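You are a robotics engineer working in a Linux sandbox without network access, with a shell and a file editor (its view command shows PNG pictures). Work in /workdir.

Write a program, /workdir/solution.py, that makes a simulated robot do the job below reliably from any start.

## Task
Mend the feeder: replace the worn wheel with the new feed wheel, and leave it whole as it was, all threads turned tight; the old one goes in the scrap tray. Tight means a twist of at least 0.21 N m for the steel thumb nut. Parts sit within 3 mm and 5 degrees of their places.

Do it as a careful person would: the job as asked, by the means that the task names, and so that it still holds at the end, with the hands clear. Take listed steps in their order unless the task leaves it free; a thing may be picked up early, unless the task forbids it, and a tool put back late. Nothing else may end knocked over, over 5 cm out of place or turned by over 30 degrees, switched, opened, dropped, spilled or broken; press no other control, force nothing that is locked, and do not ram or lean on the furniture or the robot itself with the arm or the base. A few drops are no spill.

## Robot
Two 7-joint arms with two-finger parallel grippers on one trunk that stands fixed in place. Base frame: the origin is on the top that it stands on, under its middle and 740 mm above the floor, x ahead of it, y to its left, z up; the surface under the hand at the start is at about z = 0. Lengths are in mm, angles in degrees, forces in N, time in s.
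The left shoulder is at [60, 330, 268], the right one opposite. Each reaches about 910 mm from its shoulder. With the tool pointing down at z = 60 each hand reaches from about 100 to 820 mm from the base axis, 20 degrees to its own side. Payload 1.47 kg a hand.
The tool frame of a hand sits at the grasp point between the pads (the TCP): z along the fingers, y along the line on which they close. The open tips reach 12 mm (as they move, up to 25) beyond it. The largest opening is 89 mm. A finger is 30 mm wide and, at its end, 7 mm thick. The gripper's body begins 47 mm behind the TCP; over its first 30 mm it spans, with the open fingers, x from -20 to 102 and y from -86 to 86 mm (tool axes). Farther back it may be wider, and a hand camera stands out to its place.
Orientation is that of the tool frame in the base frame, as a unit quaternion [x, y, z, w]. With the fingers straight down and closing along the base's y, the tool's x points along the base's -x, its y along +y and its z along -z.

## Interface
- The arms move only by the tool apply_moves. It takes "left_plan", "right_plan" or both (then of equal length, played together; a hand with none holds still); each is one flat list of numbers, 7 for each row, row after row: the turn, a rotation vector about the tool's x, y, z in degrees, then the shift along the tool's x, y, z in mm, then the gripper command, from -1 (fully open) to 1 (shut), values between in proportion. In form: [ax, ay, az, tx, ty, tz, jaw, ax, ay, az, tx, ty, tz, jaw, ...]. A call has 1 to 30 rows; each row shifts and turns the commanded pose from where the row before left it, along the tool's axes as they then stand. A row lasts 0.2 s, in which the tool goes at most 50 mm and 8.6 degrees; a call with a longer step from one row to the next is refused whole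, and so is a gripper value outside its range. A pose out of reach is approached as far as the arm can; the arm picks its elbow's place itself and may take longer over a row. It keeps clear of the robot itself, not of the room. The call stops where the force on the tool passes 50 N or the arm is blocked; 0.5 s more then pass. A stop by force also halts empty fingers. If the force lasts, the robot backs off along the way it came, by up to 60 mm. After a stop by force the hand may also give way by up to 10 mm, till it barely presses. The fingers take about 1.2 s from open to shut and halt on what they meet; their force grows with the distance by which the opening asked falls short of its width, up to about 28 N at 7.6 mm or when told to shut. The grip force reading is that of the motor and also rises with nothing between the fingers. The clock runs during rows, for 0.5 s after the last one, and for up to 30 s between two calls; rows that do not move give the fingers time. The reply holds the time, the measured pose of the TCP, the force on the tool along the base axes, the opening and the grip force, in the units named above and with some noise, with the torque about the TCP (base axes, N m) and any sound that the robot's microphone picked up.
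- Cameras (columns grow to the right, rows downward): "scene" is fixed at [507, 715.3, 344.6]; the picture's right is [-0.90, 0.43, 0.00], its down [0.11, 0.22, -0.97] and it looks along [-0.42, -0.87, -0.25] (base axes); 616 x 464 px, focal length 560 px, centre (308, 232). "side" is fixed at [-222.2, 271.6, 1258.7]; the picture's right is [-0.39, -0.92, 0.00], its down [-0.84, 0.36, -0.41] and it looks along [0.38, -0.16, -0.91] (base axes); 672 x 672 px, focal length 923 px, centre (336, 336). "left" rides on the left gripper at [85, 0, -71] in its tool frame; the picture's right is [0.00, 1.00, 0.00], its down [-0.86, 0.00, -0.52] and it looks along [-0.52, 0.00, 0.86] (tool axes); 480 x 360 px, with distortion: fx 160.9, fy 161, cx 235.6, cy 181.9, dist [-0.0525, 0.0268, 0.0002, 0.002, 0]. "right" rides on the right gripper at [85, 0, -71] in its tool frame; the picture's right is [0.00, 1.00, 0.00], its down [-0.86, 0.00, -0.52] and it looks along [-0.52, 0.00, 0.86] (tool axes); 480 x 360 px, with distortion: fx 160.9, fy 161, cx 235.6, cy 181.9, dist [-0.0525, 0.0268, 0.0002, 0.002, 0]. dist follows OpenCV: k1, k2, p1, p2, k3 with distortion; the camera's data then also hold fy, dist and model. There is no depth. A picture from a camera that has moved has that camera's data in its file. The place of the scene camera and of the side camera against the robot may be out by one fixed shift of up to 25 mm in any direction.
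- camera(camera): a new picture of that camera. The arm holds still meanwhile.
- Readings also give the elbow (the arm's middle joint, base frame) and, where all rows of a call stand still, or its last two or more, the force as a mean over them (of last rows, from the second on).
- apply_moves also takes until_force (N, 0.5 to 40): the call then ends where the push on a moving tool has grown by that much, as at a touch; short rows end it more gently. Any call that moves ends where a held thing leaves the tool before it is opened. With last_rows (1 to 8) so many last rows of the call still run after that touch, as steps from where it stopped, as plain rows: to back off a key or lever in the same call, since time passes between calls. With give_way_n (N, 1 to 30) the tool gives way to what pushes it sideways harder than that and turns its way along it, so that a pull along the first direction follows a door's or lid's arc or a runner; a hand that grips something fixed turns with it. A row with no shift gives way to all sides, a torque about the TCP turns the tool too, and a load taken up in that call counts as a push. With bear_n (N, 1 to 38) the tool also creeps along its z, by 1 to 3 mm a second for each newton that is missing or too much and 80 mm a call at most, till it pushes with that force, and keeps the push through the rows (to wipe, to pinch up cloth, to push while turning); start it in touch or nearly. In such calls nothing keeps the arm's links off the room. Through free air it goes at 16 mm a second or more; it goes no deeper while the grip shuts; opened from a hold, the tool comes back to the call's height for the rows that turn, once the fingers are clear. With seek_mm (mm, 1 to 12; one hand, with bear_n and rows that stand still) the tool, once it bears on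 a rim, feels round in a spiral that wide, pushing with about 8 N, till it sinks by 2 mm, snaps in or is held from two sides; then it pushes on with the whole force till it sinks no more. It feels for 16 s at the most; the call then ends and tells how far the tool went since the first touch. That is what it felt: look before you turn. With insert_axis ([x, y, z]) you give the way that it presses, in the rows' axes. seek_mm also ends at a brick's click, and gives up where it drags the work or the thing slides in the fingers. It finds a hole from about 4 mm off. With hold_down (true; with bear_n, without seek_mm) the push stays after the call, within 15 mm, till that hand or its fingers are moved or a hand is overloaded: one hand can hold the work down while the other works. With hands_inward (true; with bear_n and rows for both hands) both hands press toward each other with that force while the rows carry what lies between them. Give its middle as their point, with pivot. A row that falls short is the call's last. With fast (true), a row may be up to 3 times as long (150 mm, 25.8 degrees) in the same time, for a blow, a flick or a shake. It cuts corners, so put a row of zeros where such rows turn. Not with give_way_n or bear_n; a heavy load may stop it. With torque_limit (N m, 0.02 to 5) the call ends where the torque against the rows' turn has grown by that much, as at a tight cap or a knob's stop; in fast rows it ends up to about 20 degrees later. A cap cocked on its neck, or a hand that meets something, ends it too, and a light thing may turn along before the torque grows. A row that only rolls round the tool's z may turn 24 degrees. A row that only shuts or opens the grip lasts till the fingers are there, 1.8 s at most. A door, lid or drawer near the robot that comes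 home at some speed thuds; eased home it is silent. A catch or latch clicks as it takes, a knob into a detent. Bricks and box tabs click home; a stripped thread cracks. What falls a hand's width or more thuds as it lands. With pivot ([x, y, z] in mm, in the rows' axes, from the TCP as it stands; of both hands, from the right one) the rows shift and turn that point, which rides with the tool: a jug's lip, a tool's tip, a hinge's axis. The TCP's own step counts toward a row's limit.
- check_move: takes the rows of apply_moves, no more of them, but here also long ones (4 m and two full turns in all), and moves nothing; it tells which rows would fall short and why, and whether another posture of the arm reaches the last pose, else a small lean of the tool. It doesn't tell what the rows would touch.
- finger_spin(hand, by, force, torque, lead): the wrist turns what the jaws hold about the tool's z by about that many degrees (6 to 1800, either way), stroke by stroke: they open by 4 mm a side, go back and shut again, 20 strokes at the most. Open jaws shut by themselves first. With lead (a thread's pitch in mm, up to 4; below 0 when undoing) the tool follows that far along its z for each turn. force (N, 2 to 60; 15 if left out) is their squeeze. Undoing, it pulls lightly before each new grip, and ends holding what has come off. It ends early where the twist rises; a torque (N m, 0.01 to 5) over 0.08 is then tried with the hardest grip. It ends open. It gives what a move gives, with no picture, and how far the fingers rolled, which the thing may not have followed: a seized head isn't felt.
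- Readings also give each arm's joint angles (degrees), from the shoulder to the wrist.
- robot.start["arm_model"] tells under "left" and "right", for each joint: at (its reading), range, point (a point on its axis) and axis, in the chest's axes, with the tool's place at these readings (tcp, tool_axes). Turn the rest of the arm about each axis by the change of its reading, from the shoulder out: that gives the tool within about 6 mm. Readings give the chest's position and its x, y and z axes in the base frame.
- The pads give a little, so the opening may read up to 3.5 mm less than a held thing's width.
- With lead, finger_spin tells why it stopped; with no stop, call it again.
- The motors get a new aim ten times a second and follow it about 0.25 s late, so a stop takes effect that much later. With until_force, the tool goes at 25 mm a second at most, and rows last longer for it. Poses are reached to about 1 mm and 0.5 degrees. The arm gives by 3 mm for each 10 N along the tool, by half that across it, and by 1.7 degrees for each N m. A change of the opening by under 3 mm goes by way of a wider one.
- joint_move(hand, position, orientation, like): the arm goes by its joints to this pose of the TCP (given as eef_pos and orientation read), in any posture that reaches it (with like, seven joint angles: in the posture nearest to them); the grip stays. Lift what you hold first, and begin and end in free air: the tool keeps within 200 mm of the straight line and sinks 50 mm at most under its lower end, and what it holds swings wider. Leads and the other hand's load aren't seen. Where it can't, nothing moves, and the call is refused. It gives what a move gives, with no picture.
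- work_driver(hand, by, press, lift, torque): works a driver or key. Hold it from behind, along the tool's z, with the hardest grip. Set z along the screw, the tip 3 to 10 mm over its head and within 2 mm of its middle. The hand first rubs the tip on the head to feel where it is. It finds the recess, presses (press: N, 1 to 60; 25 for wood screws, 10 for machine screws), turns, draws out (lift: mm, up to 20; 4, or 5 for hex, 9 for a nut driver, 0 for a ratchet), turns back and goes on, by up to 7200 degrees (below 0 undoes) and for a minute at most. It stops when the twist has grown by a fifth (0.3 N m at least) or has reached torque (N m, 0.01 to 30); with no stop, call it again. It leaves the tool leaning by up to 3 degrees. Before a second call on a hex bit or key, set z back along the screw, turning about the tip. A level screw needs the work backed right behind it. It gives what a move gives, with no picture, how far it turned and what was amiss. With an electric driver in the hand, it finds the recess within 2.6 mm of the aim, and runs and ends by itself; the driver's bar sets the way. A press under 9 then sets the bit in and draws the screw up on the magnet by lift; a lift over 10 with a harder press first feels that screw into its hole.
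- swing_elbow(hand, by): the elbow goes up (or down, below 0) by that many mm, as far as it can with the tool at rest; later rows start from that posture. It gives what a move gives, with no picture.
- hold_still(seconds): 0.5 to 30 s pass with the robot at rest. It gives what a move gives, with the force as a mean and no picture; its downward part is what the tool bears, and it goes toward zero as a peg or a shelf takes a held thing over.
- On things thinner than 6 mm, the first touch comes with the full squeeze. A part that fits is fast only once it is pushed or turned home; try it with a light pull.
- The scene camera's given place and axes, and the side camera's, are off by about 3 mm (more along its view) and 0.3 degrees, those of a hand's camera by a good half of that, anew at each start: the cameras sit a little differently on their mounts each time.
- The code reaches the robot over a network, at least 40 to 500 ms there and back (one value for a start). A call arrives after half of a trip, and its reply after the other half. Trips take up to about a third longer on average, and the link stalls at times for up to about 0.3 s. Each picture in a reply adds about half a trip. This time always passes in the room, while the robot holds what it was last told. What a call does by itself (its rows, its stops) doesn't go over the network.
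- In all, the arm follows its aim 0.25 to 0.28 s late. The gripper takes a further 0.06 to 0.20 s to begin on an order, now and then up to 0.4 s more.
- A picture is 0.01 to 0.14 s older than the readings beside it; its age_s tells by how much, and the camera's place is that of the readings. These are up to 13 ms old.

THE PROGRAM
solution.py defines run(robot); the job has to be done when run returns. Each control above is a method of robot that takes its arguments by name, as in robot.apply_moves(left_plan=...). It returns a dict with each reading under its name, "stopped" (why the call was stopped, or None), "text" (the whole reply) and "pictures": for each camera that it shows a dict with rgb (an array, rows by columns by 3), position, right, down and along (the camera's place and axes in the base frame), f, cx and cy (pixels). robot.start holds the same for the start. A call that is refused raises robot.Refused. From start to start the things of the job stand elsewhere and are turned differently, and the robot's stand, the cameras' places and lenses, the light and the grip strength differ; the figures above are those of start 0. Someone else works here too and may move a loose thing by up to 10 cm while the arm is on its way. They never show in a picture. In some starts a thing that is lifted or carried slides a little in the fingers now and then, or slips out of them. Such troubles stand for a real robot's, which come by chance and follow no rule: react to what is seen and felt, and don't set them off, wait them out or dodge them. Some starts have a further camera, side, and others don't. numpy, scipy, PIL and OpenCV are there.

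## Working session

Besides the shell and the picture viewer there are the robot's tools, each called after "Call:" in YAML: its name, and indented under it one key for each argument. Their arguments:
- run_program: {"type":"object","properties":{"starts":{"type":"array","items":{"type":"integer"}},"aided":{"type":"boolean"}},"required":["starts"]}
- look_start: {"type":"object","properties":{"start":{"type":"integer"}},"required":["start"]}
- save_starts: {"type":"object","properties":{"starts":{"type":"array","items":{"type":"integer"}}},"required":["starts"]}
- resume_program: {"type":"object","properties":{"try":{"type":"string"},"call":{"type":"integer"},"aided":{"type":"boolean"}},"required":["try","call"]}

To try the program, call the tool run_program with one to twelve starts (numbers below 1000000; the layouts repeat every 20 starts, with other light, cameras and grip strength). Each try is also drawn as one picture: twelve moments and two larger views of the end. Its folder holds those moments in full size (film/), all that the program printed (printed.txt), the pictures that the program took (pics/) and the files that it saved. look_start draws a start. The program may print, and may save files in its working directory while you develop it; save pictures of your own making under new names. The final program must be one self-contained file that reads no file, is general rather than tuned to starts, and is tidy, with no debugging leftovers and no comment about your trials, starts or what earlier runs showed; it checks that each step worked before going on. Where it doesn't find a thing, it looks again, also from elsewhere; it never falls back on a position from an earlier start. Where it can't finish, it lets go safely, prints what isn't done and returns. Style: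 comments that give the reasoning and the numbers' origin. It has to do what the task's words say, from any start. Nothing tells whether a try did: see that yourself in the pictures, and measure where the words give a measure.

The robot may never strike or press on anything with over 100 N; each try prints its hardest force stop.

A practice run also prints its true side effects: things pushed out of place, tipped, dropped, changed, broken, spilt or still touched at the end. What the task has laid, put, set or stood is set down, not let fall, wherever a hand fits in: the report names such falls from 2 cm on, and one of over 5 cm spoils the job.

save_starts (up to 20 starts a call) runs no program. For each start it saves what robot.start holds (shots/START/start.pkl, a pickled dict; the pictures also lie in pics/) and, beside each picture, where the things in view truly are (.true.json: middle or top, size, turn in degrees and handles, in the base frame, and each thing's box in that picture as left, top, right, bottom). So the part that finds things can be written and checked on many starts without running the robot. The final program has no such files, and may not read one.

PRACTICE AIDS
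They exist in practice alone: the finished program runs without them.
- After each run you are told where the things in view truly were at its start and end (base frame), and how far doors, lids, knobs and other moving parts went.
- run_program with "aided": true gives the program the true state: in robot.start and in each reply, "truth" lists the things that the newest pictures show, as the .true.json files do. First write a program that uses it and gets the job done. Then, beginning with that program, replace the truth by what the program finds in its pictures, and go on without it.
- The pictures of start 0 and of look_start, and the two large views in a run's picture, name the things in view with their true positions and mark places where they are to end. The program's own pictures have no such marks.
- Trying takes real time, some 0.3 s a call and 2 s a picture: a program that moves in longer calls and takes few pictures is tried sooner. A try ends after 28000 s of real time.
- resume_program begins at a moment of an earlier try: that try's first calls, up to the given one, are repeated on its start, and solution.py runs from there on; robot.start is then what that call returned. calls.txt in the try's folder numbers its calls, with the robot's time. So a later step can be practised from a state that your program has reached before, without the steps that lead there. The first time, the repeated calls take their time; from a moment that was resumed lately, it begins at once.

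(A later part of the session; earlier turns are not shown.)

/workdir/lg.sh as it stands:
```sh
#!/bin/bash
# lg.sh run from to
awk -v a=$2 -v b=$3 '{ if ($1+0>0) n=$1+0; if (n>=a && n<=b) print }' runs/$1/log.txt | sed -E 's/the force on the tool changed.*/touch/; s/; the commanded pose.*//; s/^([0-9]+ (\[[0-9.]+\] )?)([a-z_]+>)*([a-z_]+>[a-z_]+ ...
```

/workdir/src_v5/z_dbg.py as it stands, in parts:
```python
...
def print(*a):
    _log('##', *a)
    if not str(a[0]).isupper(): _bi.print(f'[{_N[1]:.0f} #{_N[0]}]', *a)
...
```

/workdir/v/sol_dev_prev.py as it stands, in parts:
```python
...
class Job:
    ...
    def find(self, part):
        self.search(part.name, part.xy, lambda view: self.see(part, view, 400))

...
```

Call:
run_program:
  starts: [206,203,205,226]
  aided: true

```text
start 206: the program ran to its end; ended at 910 s after 512 calls; force stops 0; side effects: none; picture: runs/035_start206/film.png
truly, at the start (base frame, mm): feeder cover middle [243.0, 180.0, 98.0], turned -90.0 degrees; feed wheel middle [77.0, 218.0, 9.0], turned -60.0 degrees; pinch roller middle [273.0, 180.0, 57.0], turned -90.0 degrees; steel thumb nut middle [212.0, 252.0, 97.0], turned -90.0 degrees; steel thumb nut middle [212.0, 108.0, 97.0], turned -90.0 degrees; worn wheel middle [220.0, 180.0, 57.0], turned -90.0 degrees; scrap tray top [180.0, -135.0, 4.0], turned -47.0 degrees; leaflet middle [524.0, 127.0, 133.0], turned -91.0 degrees; scrap tray middle [180.0, -135.0, 14.0], turned -47.0 degrees
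truly, at the end (base frame, mm): feeder cover middle [244.0, 180.0, 98.0], turned -90.0 degrees; feed wheel middle [219.0, 180.0, 57.0], turned 30.0 degrees; pinch roller middle [273.0, 180.0, 57.0], turned -90.0 degrees; steel thumb nut middle [212.0, 252.0, 97.0], turned 25.0 degrees; steel thumb nut middle [212.0, 108.0, 97.0], turned 65.0 degrees; worn wheel middle [180.0, -136.0, 13.0], turned 163.0 degrees; scrap tray top [180.0, -136.0, 4.0], turned -47.0 degrees; leaflet middle [524.0, 127.0, 133.0], turned -91.0 degrees; scrap tray middle [180.0, -136.0, 14.0], turned -47.0 degrees
[910 #512] The feeder is mended.

start 203: the program ran to its end; ended at 812 s after 519 calls; force stops 0; side effects: none; picture: runs/035_start203/film.png
truly, at the start (base frame, mm): feeder cover middle [143.0, 130.0, 98.0], turned -90.0 degrees; feed wheel middle [136.0, -68.0, 9.0], turned 161.0 degrees; pinch roller middle [173.0, 130.0, 57.0], turned -90.0 degrees; steel thumb nut middle [112.0, 202.0, 97.0], turned -90.0 degrees; steel thumb nut middle [112.0, 58.0, 97.0], turned -90.0 degrees; worn wheel middle [120.0, 130.0, 57.0], turned -90.0 degrees; scrap tray top [178.0, -239.0, 4.0], turned -87.0 degrees; leaflet middle [432.0, 118.0, 133.0], turned -95.0 degrees; scrap tray middle [178.0, -239.0, 14.0], turned -87.0 degrees
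truly, at the end (base frame, mm): feeder cover middle [143.0, 130.0, 98.0], turned -90.0 degrees; feed wheel middle [120.0, 130.0, 57.0], turned -150.0 degrees; pinch roller middle [173.0, 130.0, 57.0], turned -90.0 degrees; brass collar middle [173.0, 130.0, 75.0], turned -90.0 degrees; steel thumb nut middle [112.0, 202.0, 97.0], turned -171.0 degrees; steel thumb nut middle [112.0, 58.0, 97.0], turned -116.0 degrees; worn wheel middle [179.0, -234.0, 13.0], turned -117.0 degrees; scrap tray top [178.0, -239.0, 4.0], turned -87.0 degrees; leaflet middle [432.0, 118.0, 133.0], turned -95.0 degrees
[126 #74] Trouble: the part slipped in the fingers.
[199 #116] Trouble: the left arm did not get to [112. 202. 118.]: it fell short.
[812 #519] The feeder is mended.

start 205: the program ran to its end; ended at 782 s after 503 calls; force stops 0; side effects: none; picture: runs/035_start205/film.png
truly, at the start (base frame, mm): feeder cover middle [293.0, 130.0, 98.0], turned -90.0 degrees; feed wheel middle [155.0, 8.0, 9.0], turned 61.0 degrees; pinch roller middle [323.0, 130.0, 57.0], turned -90.0 degrees; steel thumb nut middle [262.0, 202.0, 97.0], turned -90.0 degrees; steel thumb nut middle [262.0, 58.0, 97.0], turned -90.0 degrees; worn wheel middle [270.0, 130.0, 57.0], turned -90.0 degrees; scrap tray top [321.0, -140.0, 4.0], turned -164.0 degrees; leaflet middle [553.0, 225.0, 133.0], turned -75.0 degrees; scrap tray middle [321.0, -140.0, 14.0], turned -164.0 degrees
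truly, at the end (base frame, mm): feeder cover middle [293.0, 129.0, 98.0], turned -90.0 degrees; feed wheel middle [270.0, 130.0, 57.0], turned 92.0 degrees; pinch roller middle [323.0, 130.0, 57.0], turned -90.0 degrees; steel thumb nut middle [262.0, 202.0, 97.0], turned 68.0 degrees; steel thumb nut middle [262.0, 58.0, 97.0], turned 56.0 degrees; worn wheel middle [322.0, -134.0, 13.0], turned -163.0 degrees; scrap tray top [321.0, -140.0, 4.0], turned -164.0 degrees; leaflet middle [553.0, 225.0, 133.0], turned -75.0 degrees; scrap tray middle [321.0, -140.0, 14.0], turned -164.0 degrees
[782 #503] The feeder is mended.

start 226: the program ran to its end; ended at 844 s after 580 calls; force stops 0; side effects: none; picture: runs/035_start226/film.png
truly, at the start (base frame, mm): feeder cover middle [243.0, 180.0, 98.0], turned -90.0 degrees; feed wheel middle [77.0, 218.0, 9.0], turned -60.0 degrees; pinch roller middle [273.0, 180.0, 57.0], turned -90.0 degrees; brass collar middle [220.0, 180.0, 75.0], turned -90.0 degrees; steel thumb nut middle [212.0, 252.0, 97.0], turned -90.0 degrees; steel thumb nut middle [212.0, 108.0, 97.0], turned -90.0 degrees; worn wheel middle [220.0, 180.0, 57.0], turned -90.0 degrees; scrap tray top [180.0, -135.0, 4.0], turned -47.0 degrees; leaflet middle [524.0, 127.0, 133.0], turned -91.0 degrees
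truly, at the end (base frame, mm): feeder cover middle [242.0, 179.0, 97.0], turned -90.0 degrees; feed wheel middle [220.0, 180.0, 57.0], turned 30.0 degrees; pinch roller middle [273.0, 180.0, 57.0], turned -90.0 degrees; brass collar middle [220.0, 180.0, 75.0], turned -112.0 degrees; brass collar middle [273.0, 180.0, 75.0], turned -90.0 degrees; steel thumb nut middle [212.0, 252.0, 97.0], turned -33.0 degrees; steel thumb nut middle [212.0, 108.0, 97.0], turned -1.0 degrees; worn wheel middle [183.0, -133.0, 13.0], turned 163.0 degrees; scrap tray top [180.0, -136.0, 4.0], turned -47.0 degrees; leaflet middle [524.0, 127.0, 133.0], turned -91.0 degrees; scrap tray middle [180.0, -136.0, 14.0], turned -47.0 degrees
[844 #580] The feeder is mended.
```

```bash
cd /workdir && cat > q1.py <<'EOF'
import re,glob,sys,collections,numpy as np
rows=[]
for f in sorted(glob.glob('runs/0[23]*_start*/log.txt')):
    if int(f[5:8])<26: continue
    for l in open(f):
        m=re.match(r'(\d+) \[([\d.]+)\] (\S+) .* F \[([^\]]*)\]',l)
        if m:
            F=np.array(eval('['+m[4]+']')); rows.append((np.linalg.norm(F),f[5:-8],m[1],'>'.join([w for w in m[3].split('>') if not w.startswith('_')][-3:]),F,l[l.find('STOP'):].strip() if 'STOP' in l else ''))
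rows.sort(key=lambda r:-r[0])
for r in rows[:50]: print(*r)
EOF
python3 q1.py; grep -h "STOP" runs/0[23]*_start*/log.txt | grep -v touch | sed 's/.*STOP//' | sed 's/[0-9.]\+/N/g' | sort | uniq -c | sort -rn | head
```

```text
19.529720940146586 027_start106 334 screw_on>start_thread [13.6 13.9  1.8] 
17.51970319383294 026_start96 458 take>close_on>jaws [-0.3  3.8 17.1] 
17.485136545077363 026_start96 456 reach_round>settle>move [-4.5 -1.8 16.8] 
16.6715326230074 026_start96 457 reach_round>settle>move [-3.3 -2.8 16.1] 
15.738487856207787 035_start205 311 screw_on>start_thread>seek [-1.1 13.2  8.5] 
15.223665787188052 026_start86 119 take_off>unscrew>stroke [  9.6 -11.8  -0.6] 
15.187494855966207 035_start205 312 screw_on>start_thread [-8.9 11.2  5.1] 
15.072491499417076 027_start104 274 screw_on>start_thread>seek [11.4  7.9  5.9] 
14.505860884483898 035_start206 391 screw_on>start_thread>seek [ 1.9 11.6  8.5] 
13.731715115017499 027_start100 40 take_off>unscrew>stroke [ -2.4 -11.8  -6.6] 
13.72406645276829 027_start109 48 take_off>unscrew>stroke [ 2.1 13.5  1.3] 
13.697445017228578 026_start97 118 take_off>unscrew>stroke [ 5.6 12.5 -0.1] 
13.511846653955187 033_start130 1020 screw_on>stroke [-4.6 11.5  5.4] 
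13.315029102484155 033_start134 355 screw_on>start_thread [ -4.3 -12.6  -0.2] 
12.513592609638529 029_start116 307 screw_on>start_thread [12.3  1.9  1.3] 
12.149897118905987 027_start110 509 tighten [ 1.1 12.1  0. ] 
12.024558203942465 033_start136 637 screw_on>start_thread [ -2.7 -11.3   3.1] 
11.853691408164801 033_start135 602 take>close_on>jaws [-5.1  2.9 10.3] 
11.84736257569591 033_start130 34 take_off>unscrew>stroke [ 1.6 11.6  1.8] 
11.72945011498834 035_start226 379 screw_on>start_thread [11.5  2.3 -0.2] 
11.339753083731585 029_start120 106 take_off>unscrew>stroke [  2.3 -11.1   0.3] 
11.325193155085701 035_start206 392 screw_on>start_thread [5.5 9.9 0. ] 
11.31812705353673 035_start203 331 screw_on>start_thread>seek [-6.7 -8.9 -2. ] 
11.244109569014347 026_start96 494 screw_on>start_thread [6.3 9.3 0.5] 
11.08602724153247 027_start109 126 take_off>unscrew>stroke [ 2.5 10.8 -0.1] 
11.00272693471941 033_start131 778 screw_on>start_thread>seek [-7.5  0.9  8. ] 
11.000909053346456 027_start110 430 screw_on>stroke [-7.4 -6.5  4.9] 
10.978615577567147 027_start103 115 take_off>unscrew>stroke [ -3.2 -10.5  -0.2] 
10.803703068855603 035_start226 154 take_off>unscrew>stroke [ 2.8 10.2  2.2] 
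10.799074034379059 029_start120 447 tighten [ 2.7 -5.8 -8.7] 
10.791200118615167 027_start109 349 screw_on>stroke [9.  5.9 0.8] 
10.780074211247342 026_start93 53 take_off>unscrew>stroke [8.9 5.4 2.8] 
10.768008172359455 027_start109 447 screw_on>stroke [ 3.7 10.1  0.5] 
10.6686456497533 027_start110 508 tighten [ 1.1 10.6 -0.5] 
10.65269918846862 027_start109 457 screw_on>stroke [4.6 9.6 0.4] 
10.64048871058092 026_start86 49 take_off>unscrew>stroke [ 0.4 -9.1 -5.5] 
10.595281968876524 026_start96 455 reach_round>settle>move [-3.2  0.1 10.1] 
10.584894897919394 035_start203 254 put_on>seek [-9.4 -4.8  0.8] 
10.555567251455509 033_start133 565 screw_on>start_thread>seek [-2.3  0.2 10.3] 
10.496189784869555 035_start226 80 take_off>unscrew>stroke [4.8 9.3 0.8] 
10.444615837837215 035_start226 540 tighten [ 7.2  3.7 -6.6] 
10.325211862233143 035_start226 56 take_off>unscrew>stroke [7.4 7.1 1.2] 
10.266937225872184 027_start109 500 tighten [ 5.6  8.6 -0.3] 
10.262553288533999 027_start109 499 tighten [5.6 8.6 0. ] 
10.232301793829187 027_start107 112 take_off>unscrew>stroke [ 3.8  9.5 -0.1] 
10.225947388873072 033_start133 704 screw_on>stroke [8.6 5.5 0.6] 
10.192644406629714 029_start116 306 screw_on>start_thread>seek [-2.8 -0.1  9.8] 
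10.139526616169022 033_start136 485 take>close_on>jaws [1.  9.5 3.4] 
10.13755394560246 033_start134 55 take_off>unscrew>stroke [-1.8 -8.8 -4.7] 
10.101980003939822 027_start103 120 take_off>unscrew>stroke [ -1.3 -10.   -0.6] 
   1391  row N (left hand): the force on the tool changed by as much as was asked; the commanded pose now lies on the row's line {'stopped in row N (left hand)': "the force on the tool changed by as much as was asked; the commanded pose now lies on the row's line, as far along as the tool got"}
    623  row N (left hand): the force on the tool changed by as much as was asked; the commanded pose now lies on the row's lin {'stopped in row N (left hand)': "the force on the tool changed by as much as was asked; the commanded pose now lies on the row's line, as far along as the tool got"}
     92  row N (left hand): the torque grew by the amount asked; the commanded pose is now the measured one {'stopped in row N (left hand)': 'the torque grew by the amount asked; the commanded pose is now the measured one'}
     64  row N (left hand): the force on the tool changed by as much as was asked; the commanded pose now lies on the row's line {'head pan, tilt': [-N, N], 'stopped in row N (left hand)': "the force on the tool changed by as much as was asked; the commanded pose now lies on the row's line, as far along as the tool got"}
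     29  row N (left hand): the held thing left the tool; the commanded pose is now the measured one {'stopped in row N (left hand)': 'the held thing left the tool; the commanded pose is now the measured one'}
     20  row N (left hand): the force on the tool changed by as much as was asked; the commanded pose now lies on the row's lin {'head pan, tilt': [-N, N], 'stopped in row N (left hand)': "the force on the tool changed by as much as was asked; the commanded pose now lies on the row's line, as far along as the tool got"}
     11  row N (left hand): the held thing left the tool; the commanded pose is now the measured one {'heard': 'thud', 'stopped in row N (left hand)': 'the held thing left the tool; the commanded pose is now the measured one'}
     11  row N (left hand): the force on the tool passed its limit at N N (the readings are from after the stop); the commanded {'stopped in row N (left hand)': 'the force on the tool passed its limit at N N (the readings are from after the stop); the commanded pose is now the measured one'}
      2  row N (left hand): the torque grew by the amount asked; the commanded pose is now the measured one {'head pan, tilt': [-N, N], 'stopped in row N (left hand)': 'the torque grew by the amount asked; the commanded pose is now the measured one'}
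      2  row N (left hand): the held thing left the tool; the commanded pose is now the measured one {'head pan, tilt': [-N, N], 'stopped in row N (left hand)': 'the held thing left the tool; the commanded pose is now the measured one'}
```

```bash
cd /workdir && python3 - <<'EOF'
import re
def load(r):
    L=[l.split() for l in open(f'runs/{r}/calls.txt')]
    t=[float(l[1]) for l in L]; return [(int(l[0]),round(b-a,1),l[3][:3]) for l,a,b in zip(L,[0]+t,t)]
a=load('034_start206')
print(' '.join(f'{n}:{d}{"" if k=="app" else k[:2].upper()}' for n,d,k in a))
EOF
./lg.sh 035_start206 0 600 70 | awk '{print $1, $3}' | grep -v '^##' | sed 's/>play//; s/.*\( \)\(.*>\)\?\([a-z_]*>[a-z_]*\)$/&/' | awk '{n=split($2,a,">"); printf "%s:%s>%s ", $1, a[n-1], a[n]}' | fold -w 4000
```

```text
1:0.9 2:1.8 3:5.2JO 4:1.0 5:1.3 6:3.1JO 7:1.0 8:1.0 9:0.3CA 10:4.0 11:0.3CA 12:3.0 13:1.6 14:0.3CA 15:4.1 16:0.3CA 17:4.0 18:0.3CA 19:5.8 20:1.0 21:2.5 22:1.4 23:2.0 24:1.0 25:1.7 26:3.0 27:2.1 28:3.2 29:1.0 30:1.6 31:3.0 32:1.9 33:2.8 34:1.4 35:2.8 36:1.8 37:3.0 38:1.0 39:1.0 40:1.7 41:3.0 42:1.4 43:3.0 44:1.4 45:3.0 46:1.8 47:3.0 48:1.0 49:1.0 50:1.6 51:3.1 52:1.9 53:3.0 54:1.0 55:1.4 56:3.0 57:1.8 58:3.0 59:1.6 60:3.0 61:1.5 62:2.1 63:3.0 64:1.4 65:3.1 66:1.2 67:1.6 68:3.0 69:1.0 70:1.5 71:3.0 72:2.0 73:1.1 74:0.4CH 75:5.3 76:1.6 77:4.0 78:1.3 79:1.4 80:1.6 81:0.3CA 82:4.0 83:1.0 84:1.0 85:2.2 86:1.0 87:1.7 88:1.8 89:1.4 90:3.0 91:1.8 92:3.2 93:1.7 94:3.2 95:1.6 96:3.0 97:1.6 98:3.0 99:1.9 100:2.8 101:1.6 102:2.9 103:2.3 104:2.8 105:1.0 106:1.0 107:1.0 108:1.4 109:2.9 110:1.8 111:3.0 112:1.0 113:1.4 114:3.0 115:1.4 116:3.0 117:1.7 118:3.0 119:1.4 120:3.0 121:1.0 122:1.0 123:1.0 124:1.4 125:2.8 126:1.4 127:2.0 128:3.0 129:1.6 130:3.0 131:1.4 132:1.4 133:3.0 134:1.2 135:1.4 136:3.1 137:2.2 138:1.1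 139:0.4CH 140:3.2 141:1.6 142:3.9 143:1.4 144:1.4 145:1.6 146:0.3CA 147:3.7 148:1.0 149:1.0 150:3.0 151:1.8 152:1.8 153:1.1 154:0.4CH 155:1.4 156:4.7 157:1.8 158:3.8 159:1.5 160:1.6 161:1.6 162:0.3CA 163:2.8 164:1.2 165:2.4 166:1.7 167:2.6 168:1.0 169:0.4CH 170:3.8 171:1.6 172:3.9 173:1.3 174:1.4 175:1.6 176:0.3CA 177:4.0 178:1.2 179:2.5 180:1.0 181:2.1 182:3.4 183:1.0 184:0.4CH 185:4.5 186:1.2 187:0.2CA 188:0.7CH 189:1.0 190:1.2 191:1.2 192:0.3CA 193:1.3 194:1.2 195:1.4 196:3.9 197:1.3 198:1.4 199:1.6 200:0.3CA 201:0.9CH 202:0.4CH 203:0.3CH 204:2.7 205:0.3CA 206:2.1 207:0.3CA 208:2.4 209:1.0 210:2.9 211:2.1 212:1.7 213:1.6 214:0.5CH 215:5.1 216:1.6 217:4.0 218:1.4 219:1.2 220:1.7 221:0.3CA 222:2.4 223:1.0 224:2.2JO 225:0.4CH 226:2.7 227:1.9 228:0.3CA 229:1.8 230:0.3CA 231:1.5 232:1.8 233:1.0 234:2.4 235:2.1 236:1.4 237:1.7 238:2.4 239:0.3CA 240:1.3 241:1.1 242:1.8 243:1.0 244:4.2 245:1.3 246:4.3 247:1.3 248:1.4 249:1.4 250:1.0 251:0.3CA 252:0.9CH 253:3.0 254:0.3CA 255:1.8 256:0.3CA 257:1.5 258:1.0 259:1.0 260:2.4 261:1.0 262:1.6 263:1.6 264:1.7 265:2.9 266:1.0 267:2.0 268:1.0 269:3.8 270:1.5 271:1.4 272:1.3 273:1.0 274:0.3CA 275:0.9CH 276:2.6 277:0.3CA 278:1.9 279:0.3CA 280:1.4 281:1.0 282:1.1 283:3.0 284:1.6 285:1.4 286:2.2 287:4.6 288:0.3CA 289:1.7 290:1.8 291:1.2 292:3.0 293:1.6 294:1.6 295:1.2 296:1.0 297:0.3CA 298:0.9CH 299:2.4 300:0.2CA 301:1.8 302:0.3CA 303:1.5 304:2.2 305:1.0 306:1.6 307:1.5 308:1.6 309:2.8 310:1.0 311:1.8 312:1.5 313:1.6 314:1.4 315:12.5 316:2.7 317:1.3 318:1.4 319:2.9 320:1.0 321:1.6 322:3.0 323:1.7 324:3.0 325:1.4 326:3.0 327:1.6 328:3.0 329:1.6 330:3.0 331:1.8 332:3.0 333:1.0 334:1.5 335:3.0 336:1.4 337:2.8 338:1.0 339:1.0 340:1.0 341:1.0 342:1.6 343:3.0 344:1.8 345:3.1 346:1.6 347:3.0 348:1.6 349:3.0 350:1.0 351:1.0 352:1.0 353:1.0 354:1.4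 355:3.0 356:1.7 357:3.0 358:1.6 359:3.0 360:2.1 361:3.0 362:1.0 363:1.1 364:1.6 365:1.9 366:1.4 367:1.2 368:1.0 369:0.3CA 370:0.9CH 371:2.4 372:0.3CA 373:1.9 374:0.3CA 375:1.5 376:1.1 377:1.0 378:2.2 379:1.0 380:1.4 381:1.6 382:1.6 383:2.1 384:1.1 385:1.0 386:1.8 387:1.9 388:1.3 389:3.7 390:2.6 391:1.3 392:1.4 393:3.0 394:1.7 395:3.1 396:1.8 397:3.0 398:1.0 399:1.0 400:1.6 401:3.0 402:1.8 403:3.2 404:1.1 405:1.6 406:3.0 407:1.6 408:3.1 409:1.6 410:3.0 411:1.9 412:3.0 413:1.6 414:3.0 415:1.2 416:3.0 417:1.0 418:1.4 419:3.0 420:1.8 421:3.0 422:1.7 423:3.0 424:1.8 425:3.0 426:1.6 427:3.2 428:1.8 429:3.0 430:1.0 431:1.4 432:1.8 433:1.4 434:1.2 435:1.0 436:0.3CA 437:3.9 438:1.1 439:1.0 440:1.0 441:2.3 442:1.0 443:1.2 444:1.4 445:1.4 446:1.0 447:1.0 448:1.0 449:1.0 450:1.0 451:1.0 452:1.0 453:1.0 454:1.0 455:1.0 456:1.1 457:1.2 458:1.9 459:1.0 460:1.8 461:1.0 462:1.0 463:1.0 464:1.0 465:1.0 466:1.0 467:1.0 468:1.0 469:1.0 470:1.0 471:1.0 472:1.0 473:3.0 474:1.2 475:2.9 476:1.0 477:2.2 478:1.0 479:1.7 480:1.5 481:1.6 482:1.0 483:1.0 484:1.8 485:1.0 486:1.0 487:1.0 488:1.0 489:1.0 490:1.0 491:1.0 492:1.0 493:1.1 494:1.0 495:1.0 496:1.0 497:1.0 498:1.0 499:1.0 500:1.1 501:1.0 502:1.0 503:1.0 504:1.0 505:1.0 506:1.0 507:1.0 508:1.0 509:3.0 510:1.2
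1:make_ready>unfold 2:make_ready>unfold 3:make_ready>unfold 4:unfold>unfold 5:unfold>unfold 6:unfold>unfold 7:travel>move 8:travel>move 9:>PIC 10:travel>move 11:>PIC 12:travel>move 13:travel>move 14:>PIC 15:travel>move 16:>PIC 17:travel>move 18:>PIC 19:travel>move 20:settle>move 21:settle>move 22:reach_round>feel 23:grip_nut>jaws 24:stroke>grip_nut 25:close_on>jaws 26:unscrew>stroke 27:grip_nut>jaws 28:stroke>grip_nut 29:close_on>jaws 30:unscrew>stroke 31:grip_nut>jaws 32:stroke>grip_nut 33:settle>move 34:close_on>jaws 35:unscrew>stroke 36:grip_nut>jaws 37:stroke>grip_nut 38:close_on>jaws 39:unscrew>stroke 40:grip_nut>jaws 41:stroke>grip_nut 42:settle>move 43:close_on>jaws 44:unscrew>stroke 45:grip_nut>jaws 46:stroke>grip_nut 47:settle>move 48:settle>move 49:close_on>jaws 50:unscrew>stroke 51:grip_nut>jaws 52:stroke>grip_nut 53:close_on>jaws 54:unscrew>stroke 55:grip_nut>jaws 56:stroke>grip_nut 57:settle>move 58:settle>move 59:close_on>jaws 60:unscrew>stroke 61:unscrew>feel 62:grip_nut>jaws 63:stroke>grip_nut 64:close_on>jaws 65:unscrew>stroke 66:unscrew>feel 67:grip_nut>jaws 68:stroke>grip_nut 69:close_on>jaws 70:unscrew>stroke 71:unscrew>feel 72:rise>move 74:travel>move 75:set_down>move 76:set_down>feel 77:set_down>feel 78:set_down>jaws 79:rise>move 80:>PIC 81:travel>move 82:settle>move 83:reach_round>feel 84:settle>move 85:settle>move 86:grip_nut>jaws 87:stroke>grip_nut 88:settle>move 89:close_on>jaws 90:unscrew>stroke 91:grip_nut>jaws 92:stroke>grip_nut 93:close_on>jaws 94:unscrew>stroke 95:grip_nut>jaws 96:stroke>grip_nut 97:close_on>jaws 98:unscrew>stroke 99:grip_nut>jaws 100:stroke>grip_nut 101:settle>move 102:close_on>jaws 103:unscrew>stroke 104:grip_nut>jaws 105:stroke>grip_nut 106:settle>move 107:settle>move 108:settle>move 109:close_on>jaws 110:unscrew>stroke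 111:grip_nut>jaws 112:stroke>grip_nut 113:settle>move 114:close_on>jaws 115:unscrew>stroke 116:grip_nut>jaws 117:stroke>grip_nut 118:settle>move 119:close_on>jaws 120:unscrew>stroke 121:grip_nut>jaws 122:stroke>grip_nut 123:settle>move 124:close_on>jaws 125:unscrew>stroke 126:unscrew>feel 127:grip_nut>jaws 128:stroke>grip_nut 129:settle>move 130:settle>move 131:settle>move 132:settle>move 133:close_on>jaws 134:unscrew>stroke 135:unscrew>feel 136:grip_nut>jaws 137:stroke>grip_nut 138:close_on>jaws 139:unscrew>stroke 140:unscrew>feel 141:rise>move 143:travel>move 144:set_down>move 145:set_down>feel 146:set_down>feel 147:set_down>jaws 148:rise>move 149:>PIC 150:travel>move 151:settle>move 152:settle>move 153:settle>move 154:settle>move 155:reach_round>feel 156:close_on>jaws 157:take>feel 158:rise>move 160:rise>move 161:travel>move 162:set_down>move 163:set_down>feel 164:set_down>feel 165:set_down>jaws 166:rise>move 167:>PIC 168:travel>move 169:settle>move 170:reach_round>feel 171:settle>move 172:close_on>jaws 173:take>feel 174:rise>move 176:travel>move 177:set_down>move 178:set_down>feel 179:set_down>feel 180:set_down>jaws 181:rise>move 182:>PIC 183:travel>move 184:settle>move 185:settle>move 186:reach_round>feel 187:close_on>jaws 188:take>feel 189:rise>move 191:travel>move 192:rise>move 193:>PIC 195:travel>move 196:travel>move 197:rise>move 198:>PIC 199:travel>move 200:travel>move 201:set_down>move 202:set_down>feel 203:set_down>feel 204:set_down>jaws 205:rise>move 206:>PIC 207:>CHK 208:>CHK 209:>CHK 211:travel>move 212:>PIC 213:pick_up>move 214:>PIC 215:settle>move 216:reach_round>feel 217:close_on>jaws 218:take>feel 219:rise>move 221:travel>move 222:set_down>move 223:set_down>feel 224:set_down>feel 225:set_down>jaws 226:rise>move 227:>PIC 228:unfold>unfold 229:unfold>unfold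 230:unfold>unfold 232:travel>move 233:travel>move 234:>PIC 235:pick_up>move 236:>PIC 237:settle>move 238:settle>move 239:settle>move 240:reach_round>feel 241:close_on>jaws 242:take>feel 243:rise>move 244:travel>move 245:>PIC 246:settle>move 247:settle>move 248:lower_to_pin>feel 249:put_on>feel 250:put_on>feel 251:put_on>seek 252:put_on>feel 253:put_on>jaws 254:rise>move 255:travel>move 256:>
PIC 258:travel>move 259:>PIC 260:pick_up>move 261:>PIC 262:settle>move 263:reach_round>feel 264:close_on>jaws 265:take>feel 266:rise>move 267:travel>move 268:settle>move 269:lower_to_pin>feel 270:settle>move 271:put_on>feel 272:put_on>feel 273:put_on>feel 274:put_on>seek 275:put_on>feel 276:put_on>jaws 277:rise>move 278:travel>move 279:>PIC 281:travel>move 282:>PIC 283:pick_up>move 284:>PIC 285:settle>move 286:reach_round>feel 287:settle>move 288:close_on>jaws 289:take>feel 290:rise>move 291:travel>move 292:>PIC 293:settle>move 294:settle>move 295:settle>move 296:lower_to_pin>feel 297:put_on>feel 298:put_on>feel 299:put_on>jaws 300:rise>move 301:travel>move 302:>PIC 304:travel>move 305:>PIC 306:pick_up>move 307:>PIC 308:settle>move 309:reach_round>feel 310:settle>move 311:close_on>jaws 312:take>feel 313:rise>move 314:travel>move 315:lower_to_pin>feel 316:start_thread>feel 317:start_thread>feel 318:start_thread>seek 319:screw_on>start_thread 320:start_thread>feel 321:grip_nut>jaws 322:stroke>grip_nut 323:settle>move 324:settle>move 325:settle>move 326:close_on>jaws 327:screw_on>stroke 328:grip_nut>jaws 329:stroke>grip_nut 330:close_on>jaws 331:screw_on>stroke 332:grip_nut>jaws 333:stroke>grip_nut 334:settle>move 335:settle>move 336:settle>move 337:close_on>jaws 338:screw_on>stroke 339:grip_nut>jaws 340:stroke>grip_nut 341:close_on>jaws 342:screw_on>stroke 343:grip_nut>jaws 344:stroke>grip_nut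 345:settle>move 346:settle>move 347:close_on>jaws 348:screw_on>stroke 349:grip_nut>jaws 350:stroke>grip_nut 351:settle>move 352:settle>move 353:settle>move 354:close_on>jaws 355:screw_on>stroke 356:grip_nut>jaws 357:stroke>grip_nut 358:close_on>jaws 359:screw_on>stroke 360:grip_nut>jaws 361:stroke>grip_nut 362:settle>move 363:close_on>jaws 364:screw_on>stroke 365:grip_nut>jaws 366:stroke>grip_nut 367:close_on>jaws 368:screw_on>stroke 369:screw_on>jaws 370:rise>move 371:travel>move 372:>PIC 374:travel>move 375:>PIC 376:pick_up>move 377:>PIC 378:settle>move 379:settle>move 380:reach_round>feel 381:settle>move 382:close_on>jaws 383:take>feel 384:rise>move 385:travel>move 386:settle>move 387:settle>move 388:lower_to_pin>feel 389:start_thread>feel 390:start_thread>feel 391:start_thread>seek 392:screw_on>start_thread 393:start_thread>feel 394:grip_nut>jaws 395:stroke>grip_nut 396:settle>move 397:close_on>jaws 398:screw_on>stroke 399:grip_nut>jaws 400:stroke>grip_nut 401:close_on>jaws 402:screw_on>stroke 403:grip_nut>jaws 404:stroke>grip_nut 405:close_on>jaws 406:screw_on>stroke 407:grip_nut>jaws 408:stroke>grip_nut 409:close_on>jaws 410:screw_on>stroke 411:grip_nut>jaws 412:stroke>grip_nut 413:settle>move 414:close_on>jaws 415:screw_on>stroke 416:grip_nut>jaws 417:stroke>grip_nut 418:close_on>jaws 419:screw_on>stroke 420:grip_nut>jaws 421:stroke>grip_nut 422:close_on>jaws 423:screw_on>stroke 424:grip_nut>jaws 425:stroke>grip_nut 426:settle>move 427:settle>move 428:close_on>jaws 429:screw_on>stroke 430:grip_nut>jaws 431:stroke>grip_nut 432:close_on>jaws 433:screw_on>stroke 434:screw_on>jaws 435:rise>move 436:travel>move 437:>PIC 438:travel>move 439:settle>move 440:settle>move 441:settle>move 442:settle>move 443:reach_round>feel 444:grip_nut>jaws 445:tighten>grip_nut 446:close_on>jaws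 447:>tighten 448:>tighten 449:>tighten 450:>tighten 451:>tighten 452:>tighten 453:>tighten 454:>tighten 455:>tighten 456:>tighten 457:>tighten 458:>tighten 459:>tighten 460:>tighten 461:>tighten 462:>tighten 463:>tighten 464:>tighten 465:>tighten 466:>tighten 467:>tighten 468:>tighten 469:>tighten 470:>tighten 471:>tighten 472:>tighten 473:>tighten 474:tighten>jaws 475:rise>move 476:travel>move 477:settle>move 478:reach_round>feel 479:settle>move 480:grip_nut>jaws 481:tighten>grip_nut 482:settle>move 483:close_on>jaws 484:>tighten 485:>tighten 486:>tighten 487:>tighten 488:>tighten 489:>tighten 490:>tighten 491:>tighten 492:>tighten 493:>tighten 494:>tighten 495:>tighten 496:>tighten 497:>tighten 498:>tighten 499:>tighten 500:>tighten 501:>tighten 502:>tighten 503:>t
ighten 504:>tighten 505:>tighten 506:>tighten 507:>tighten 508:>tighten 509:>tighten 510:>tighten 511:tighten>jaws 512:rise>move 
```

```bash
cd /workdir && cat > solution.py <<'EOF'
def run(robot):
    print(robot.start['text'][:1500])
EOF
```

```text
(no output)
```

Call:
resume_program:
  try: "034_start206"
  call: 315

```text
start 206: the program ran to its end; ended at 578 s after 0 calls; force stops 1, the hardest at 50 N; side effects: feeder nut2 is still touched; picture: runs/036_start206/film.png
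truly, at the start (base frame, mm): feeder cover middle [243.0, 180.0, 98.0], turned -90.0 degrees; feed wheel middle [77.0, 218.0, 9.0], turned -60.0 degrees; pinch roller middle [273.0, 180.0, 57.0], turned -90.0 degrees; steel thumb nut middle [212.0, 252.0, 97.0], turned -90.0 degrees; steel thumb nut middle [212.0, 108.0, 97.0], turned -90.0 degrees; worn wheel middle [220.0, 180.0, 57.0], turned -90.0 degrees; scrap tray top [180.0, -135.0, 4.0], turned -47.0 degrees; leaflet middle [524.0, 127.0, 133.0], turned -91.0 degrees; scrap tray middle [180.0, -135.0, 14.0], turned -47.0 degrees
truly, at the end (base frame, mm): feeder cover middle [243.0, 180.0, 97.0], turned -90.0 degrees; feed wheel middle [220.0, 180.0, 57.0], turned 30.0 degrees; pinch roller middle [273.0, 180.0, 57.0], turned -90.0 degrees; steel thumb nut middle [291.0, 365.0, 8.0], turned 47.0 degrees; steel thumb nut middle [212.0, 108.0, 105.0], turned 28.0 degrees; worn wheel middle [178.0, -138.0, 13.0], turned 163.0 degrees; scrap tray top [180.0, -135.0, 4.0], turned -47.0 degrees; scrap tray middle [180.0, -135.0, 14.0], turned -47.0 degrees; leaflet middle [524.0, 127.0, 133.0], turned -91.0 degrees
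time_s: 578.1
left_eef_pos: [211.9, 108.5, 123.8]
left_orientation: [0.999, 0.044, 0.012, 0.001]
left_wrist_force: [1.4, -0.5, 0.6]
left_mean force: [-0.35, 0.57, 4.83]
left_wrist_torque: [0.01, 0.0, 0.04]
left_gripper_width: 26.0
left_grasp_force: 28.1
left_joint angles: [62.2, -33.5, -6.5, 165.4, -6.4, 47.3, 66.2]
left_elbow: [10.6, 436.8, 539.7]
right_eef_pos: [350.4, -479.6, 349.8]
right_orientation: [0.82, -0.573, 0.001, 0.0]
right_wrist_force: [-0.8, -0.7, 0.7]
right_mean force: [-0.03, 0.07, 0.07]
right_wrist_torque: [-0.01, 0.02, -0.01]
right_gripper_width: 88.6
right_grasp_force: 0.1
right_joint angles: [53.9, -57.5, -45.3, 120.8, -38.1, 103.5, 84.9]
right_elbow: [-45.6, -535.2, 454.6]
left joints allow a turn about the tool's z of: [290.0, -160.0]
the left tool went since the first touch: [-0.7, 0.1, -0.1]
chest position: [0.2, -0.2, 268.0]
chest axes: [[1.0, 0.0, 0.0], [0.0, 1.0, 0.0], [0.0, 0.0, 1.0]]
stops so far: 1, the hardest at 50 N
stopped in row 3 (left hand): it sank and bears again, or is held from two sides; the commanded pose is now the measured one
```

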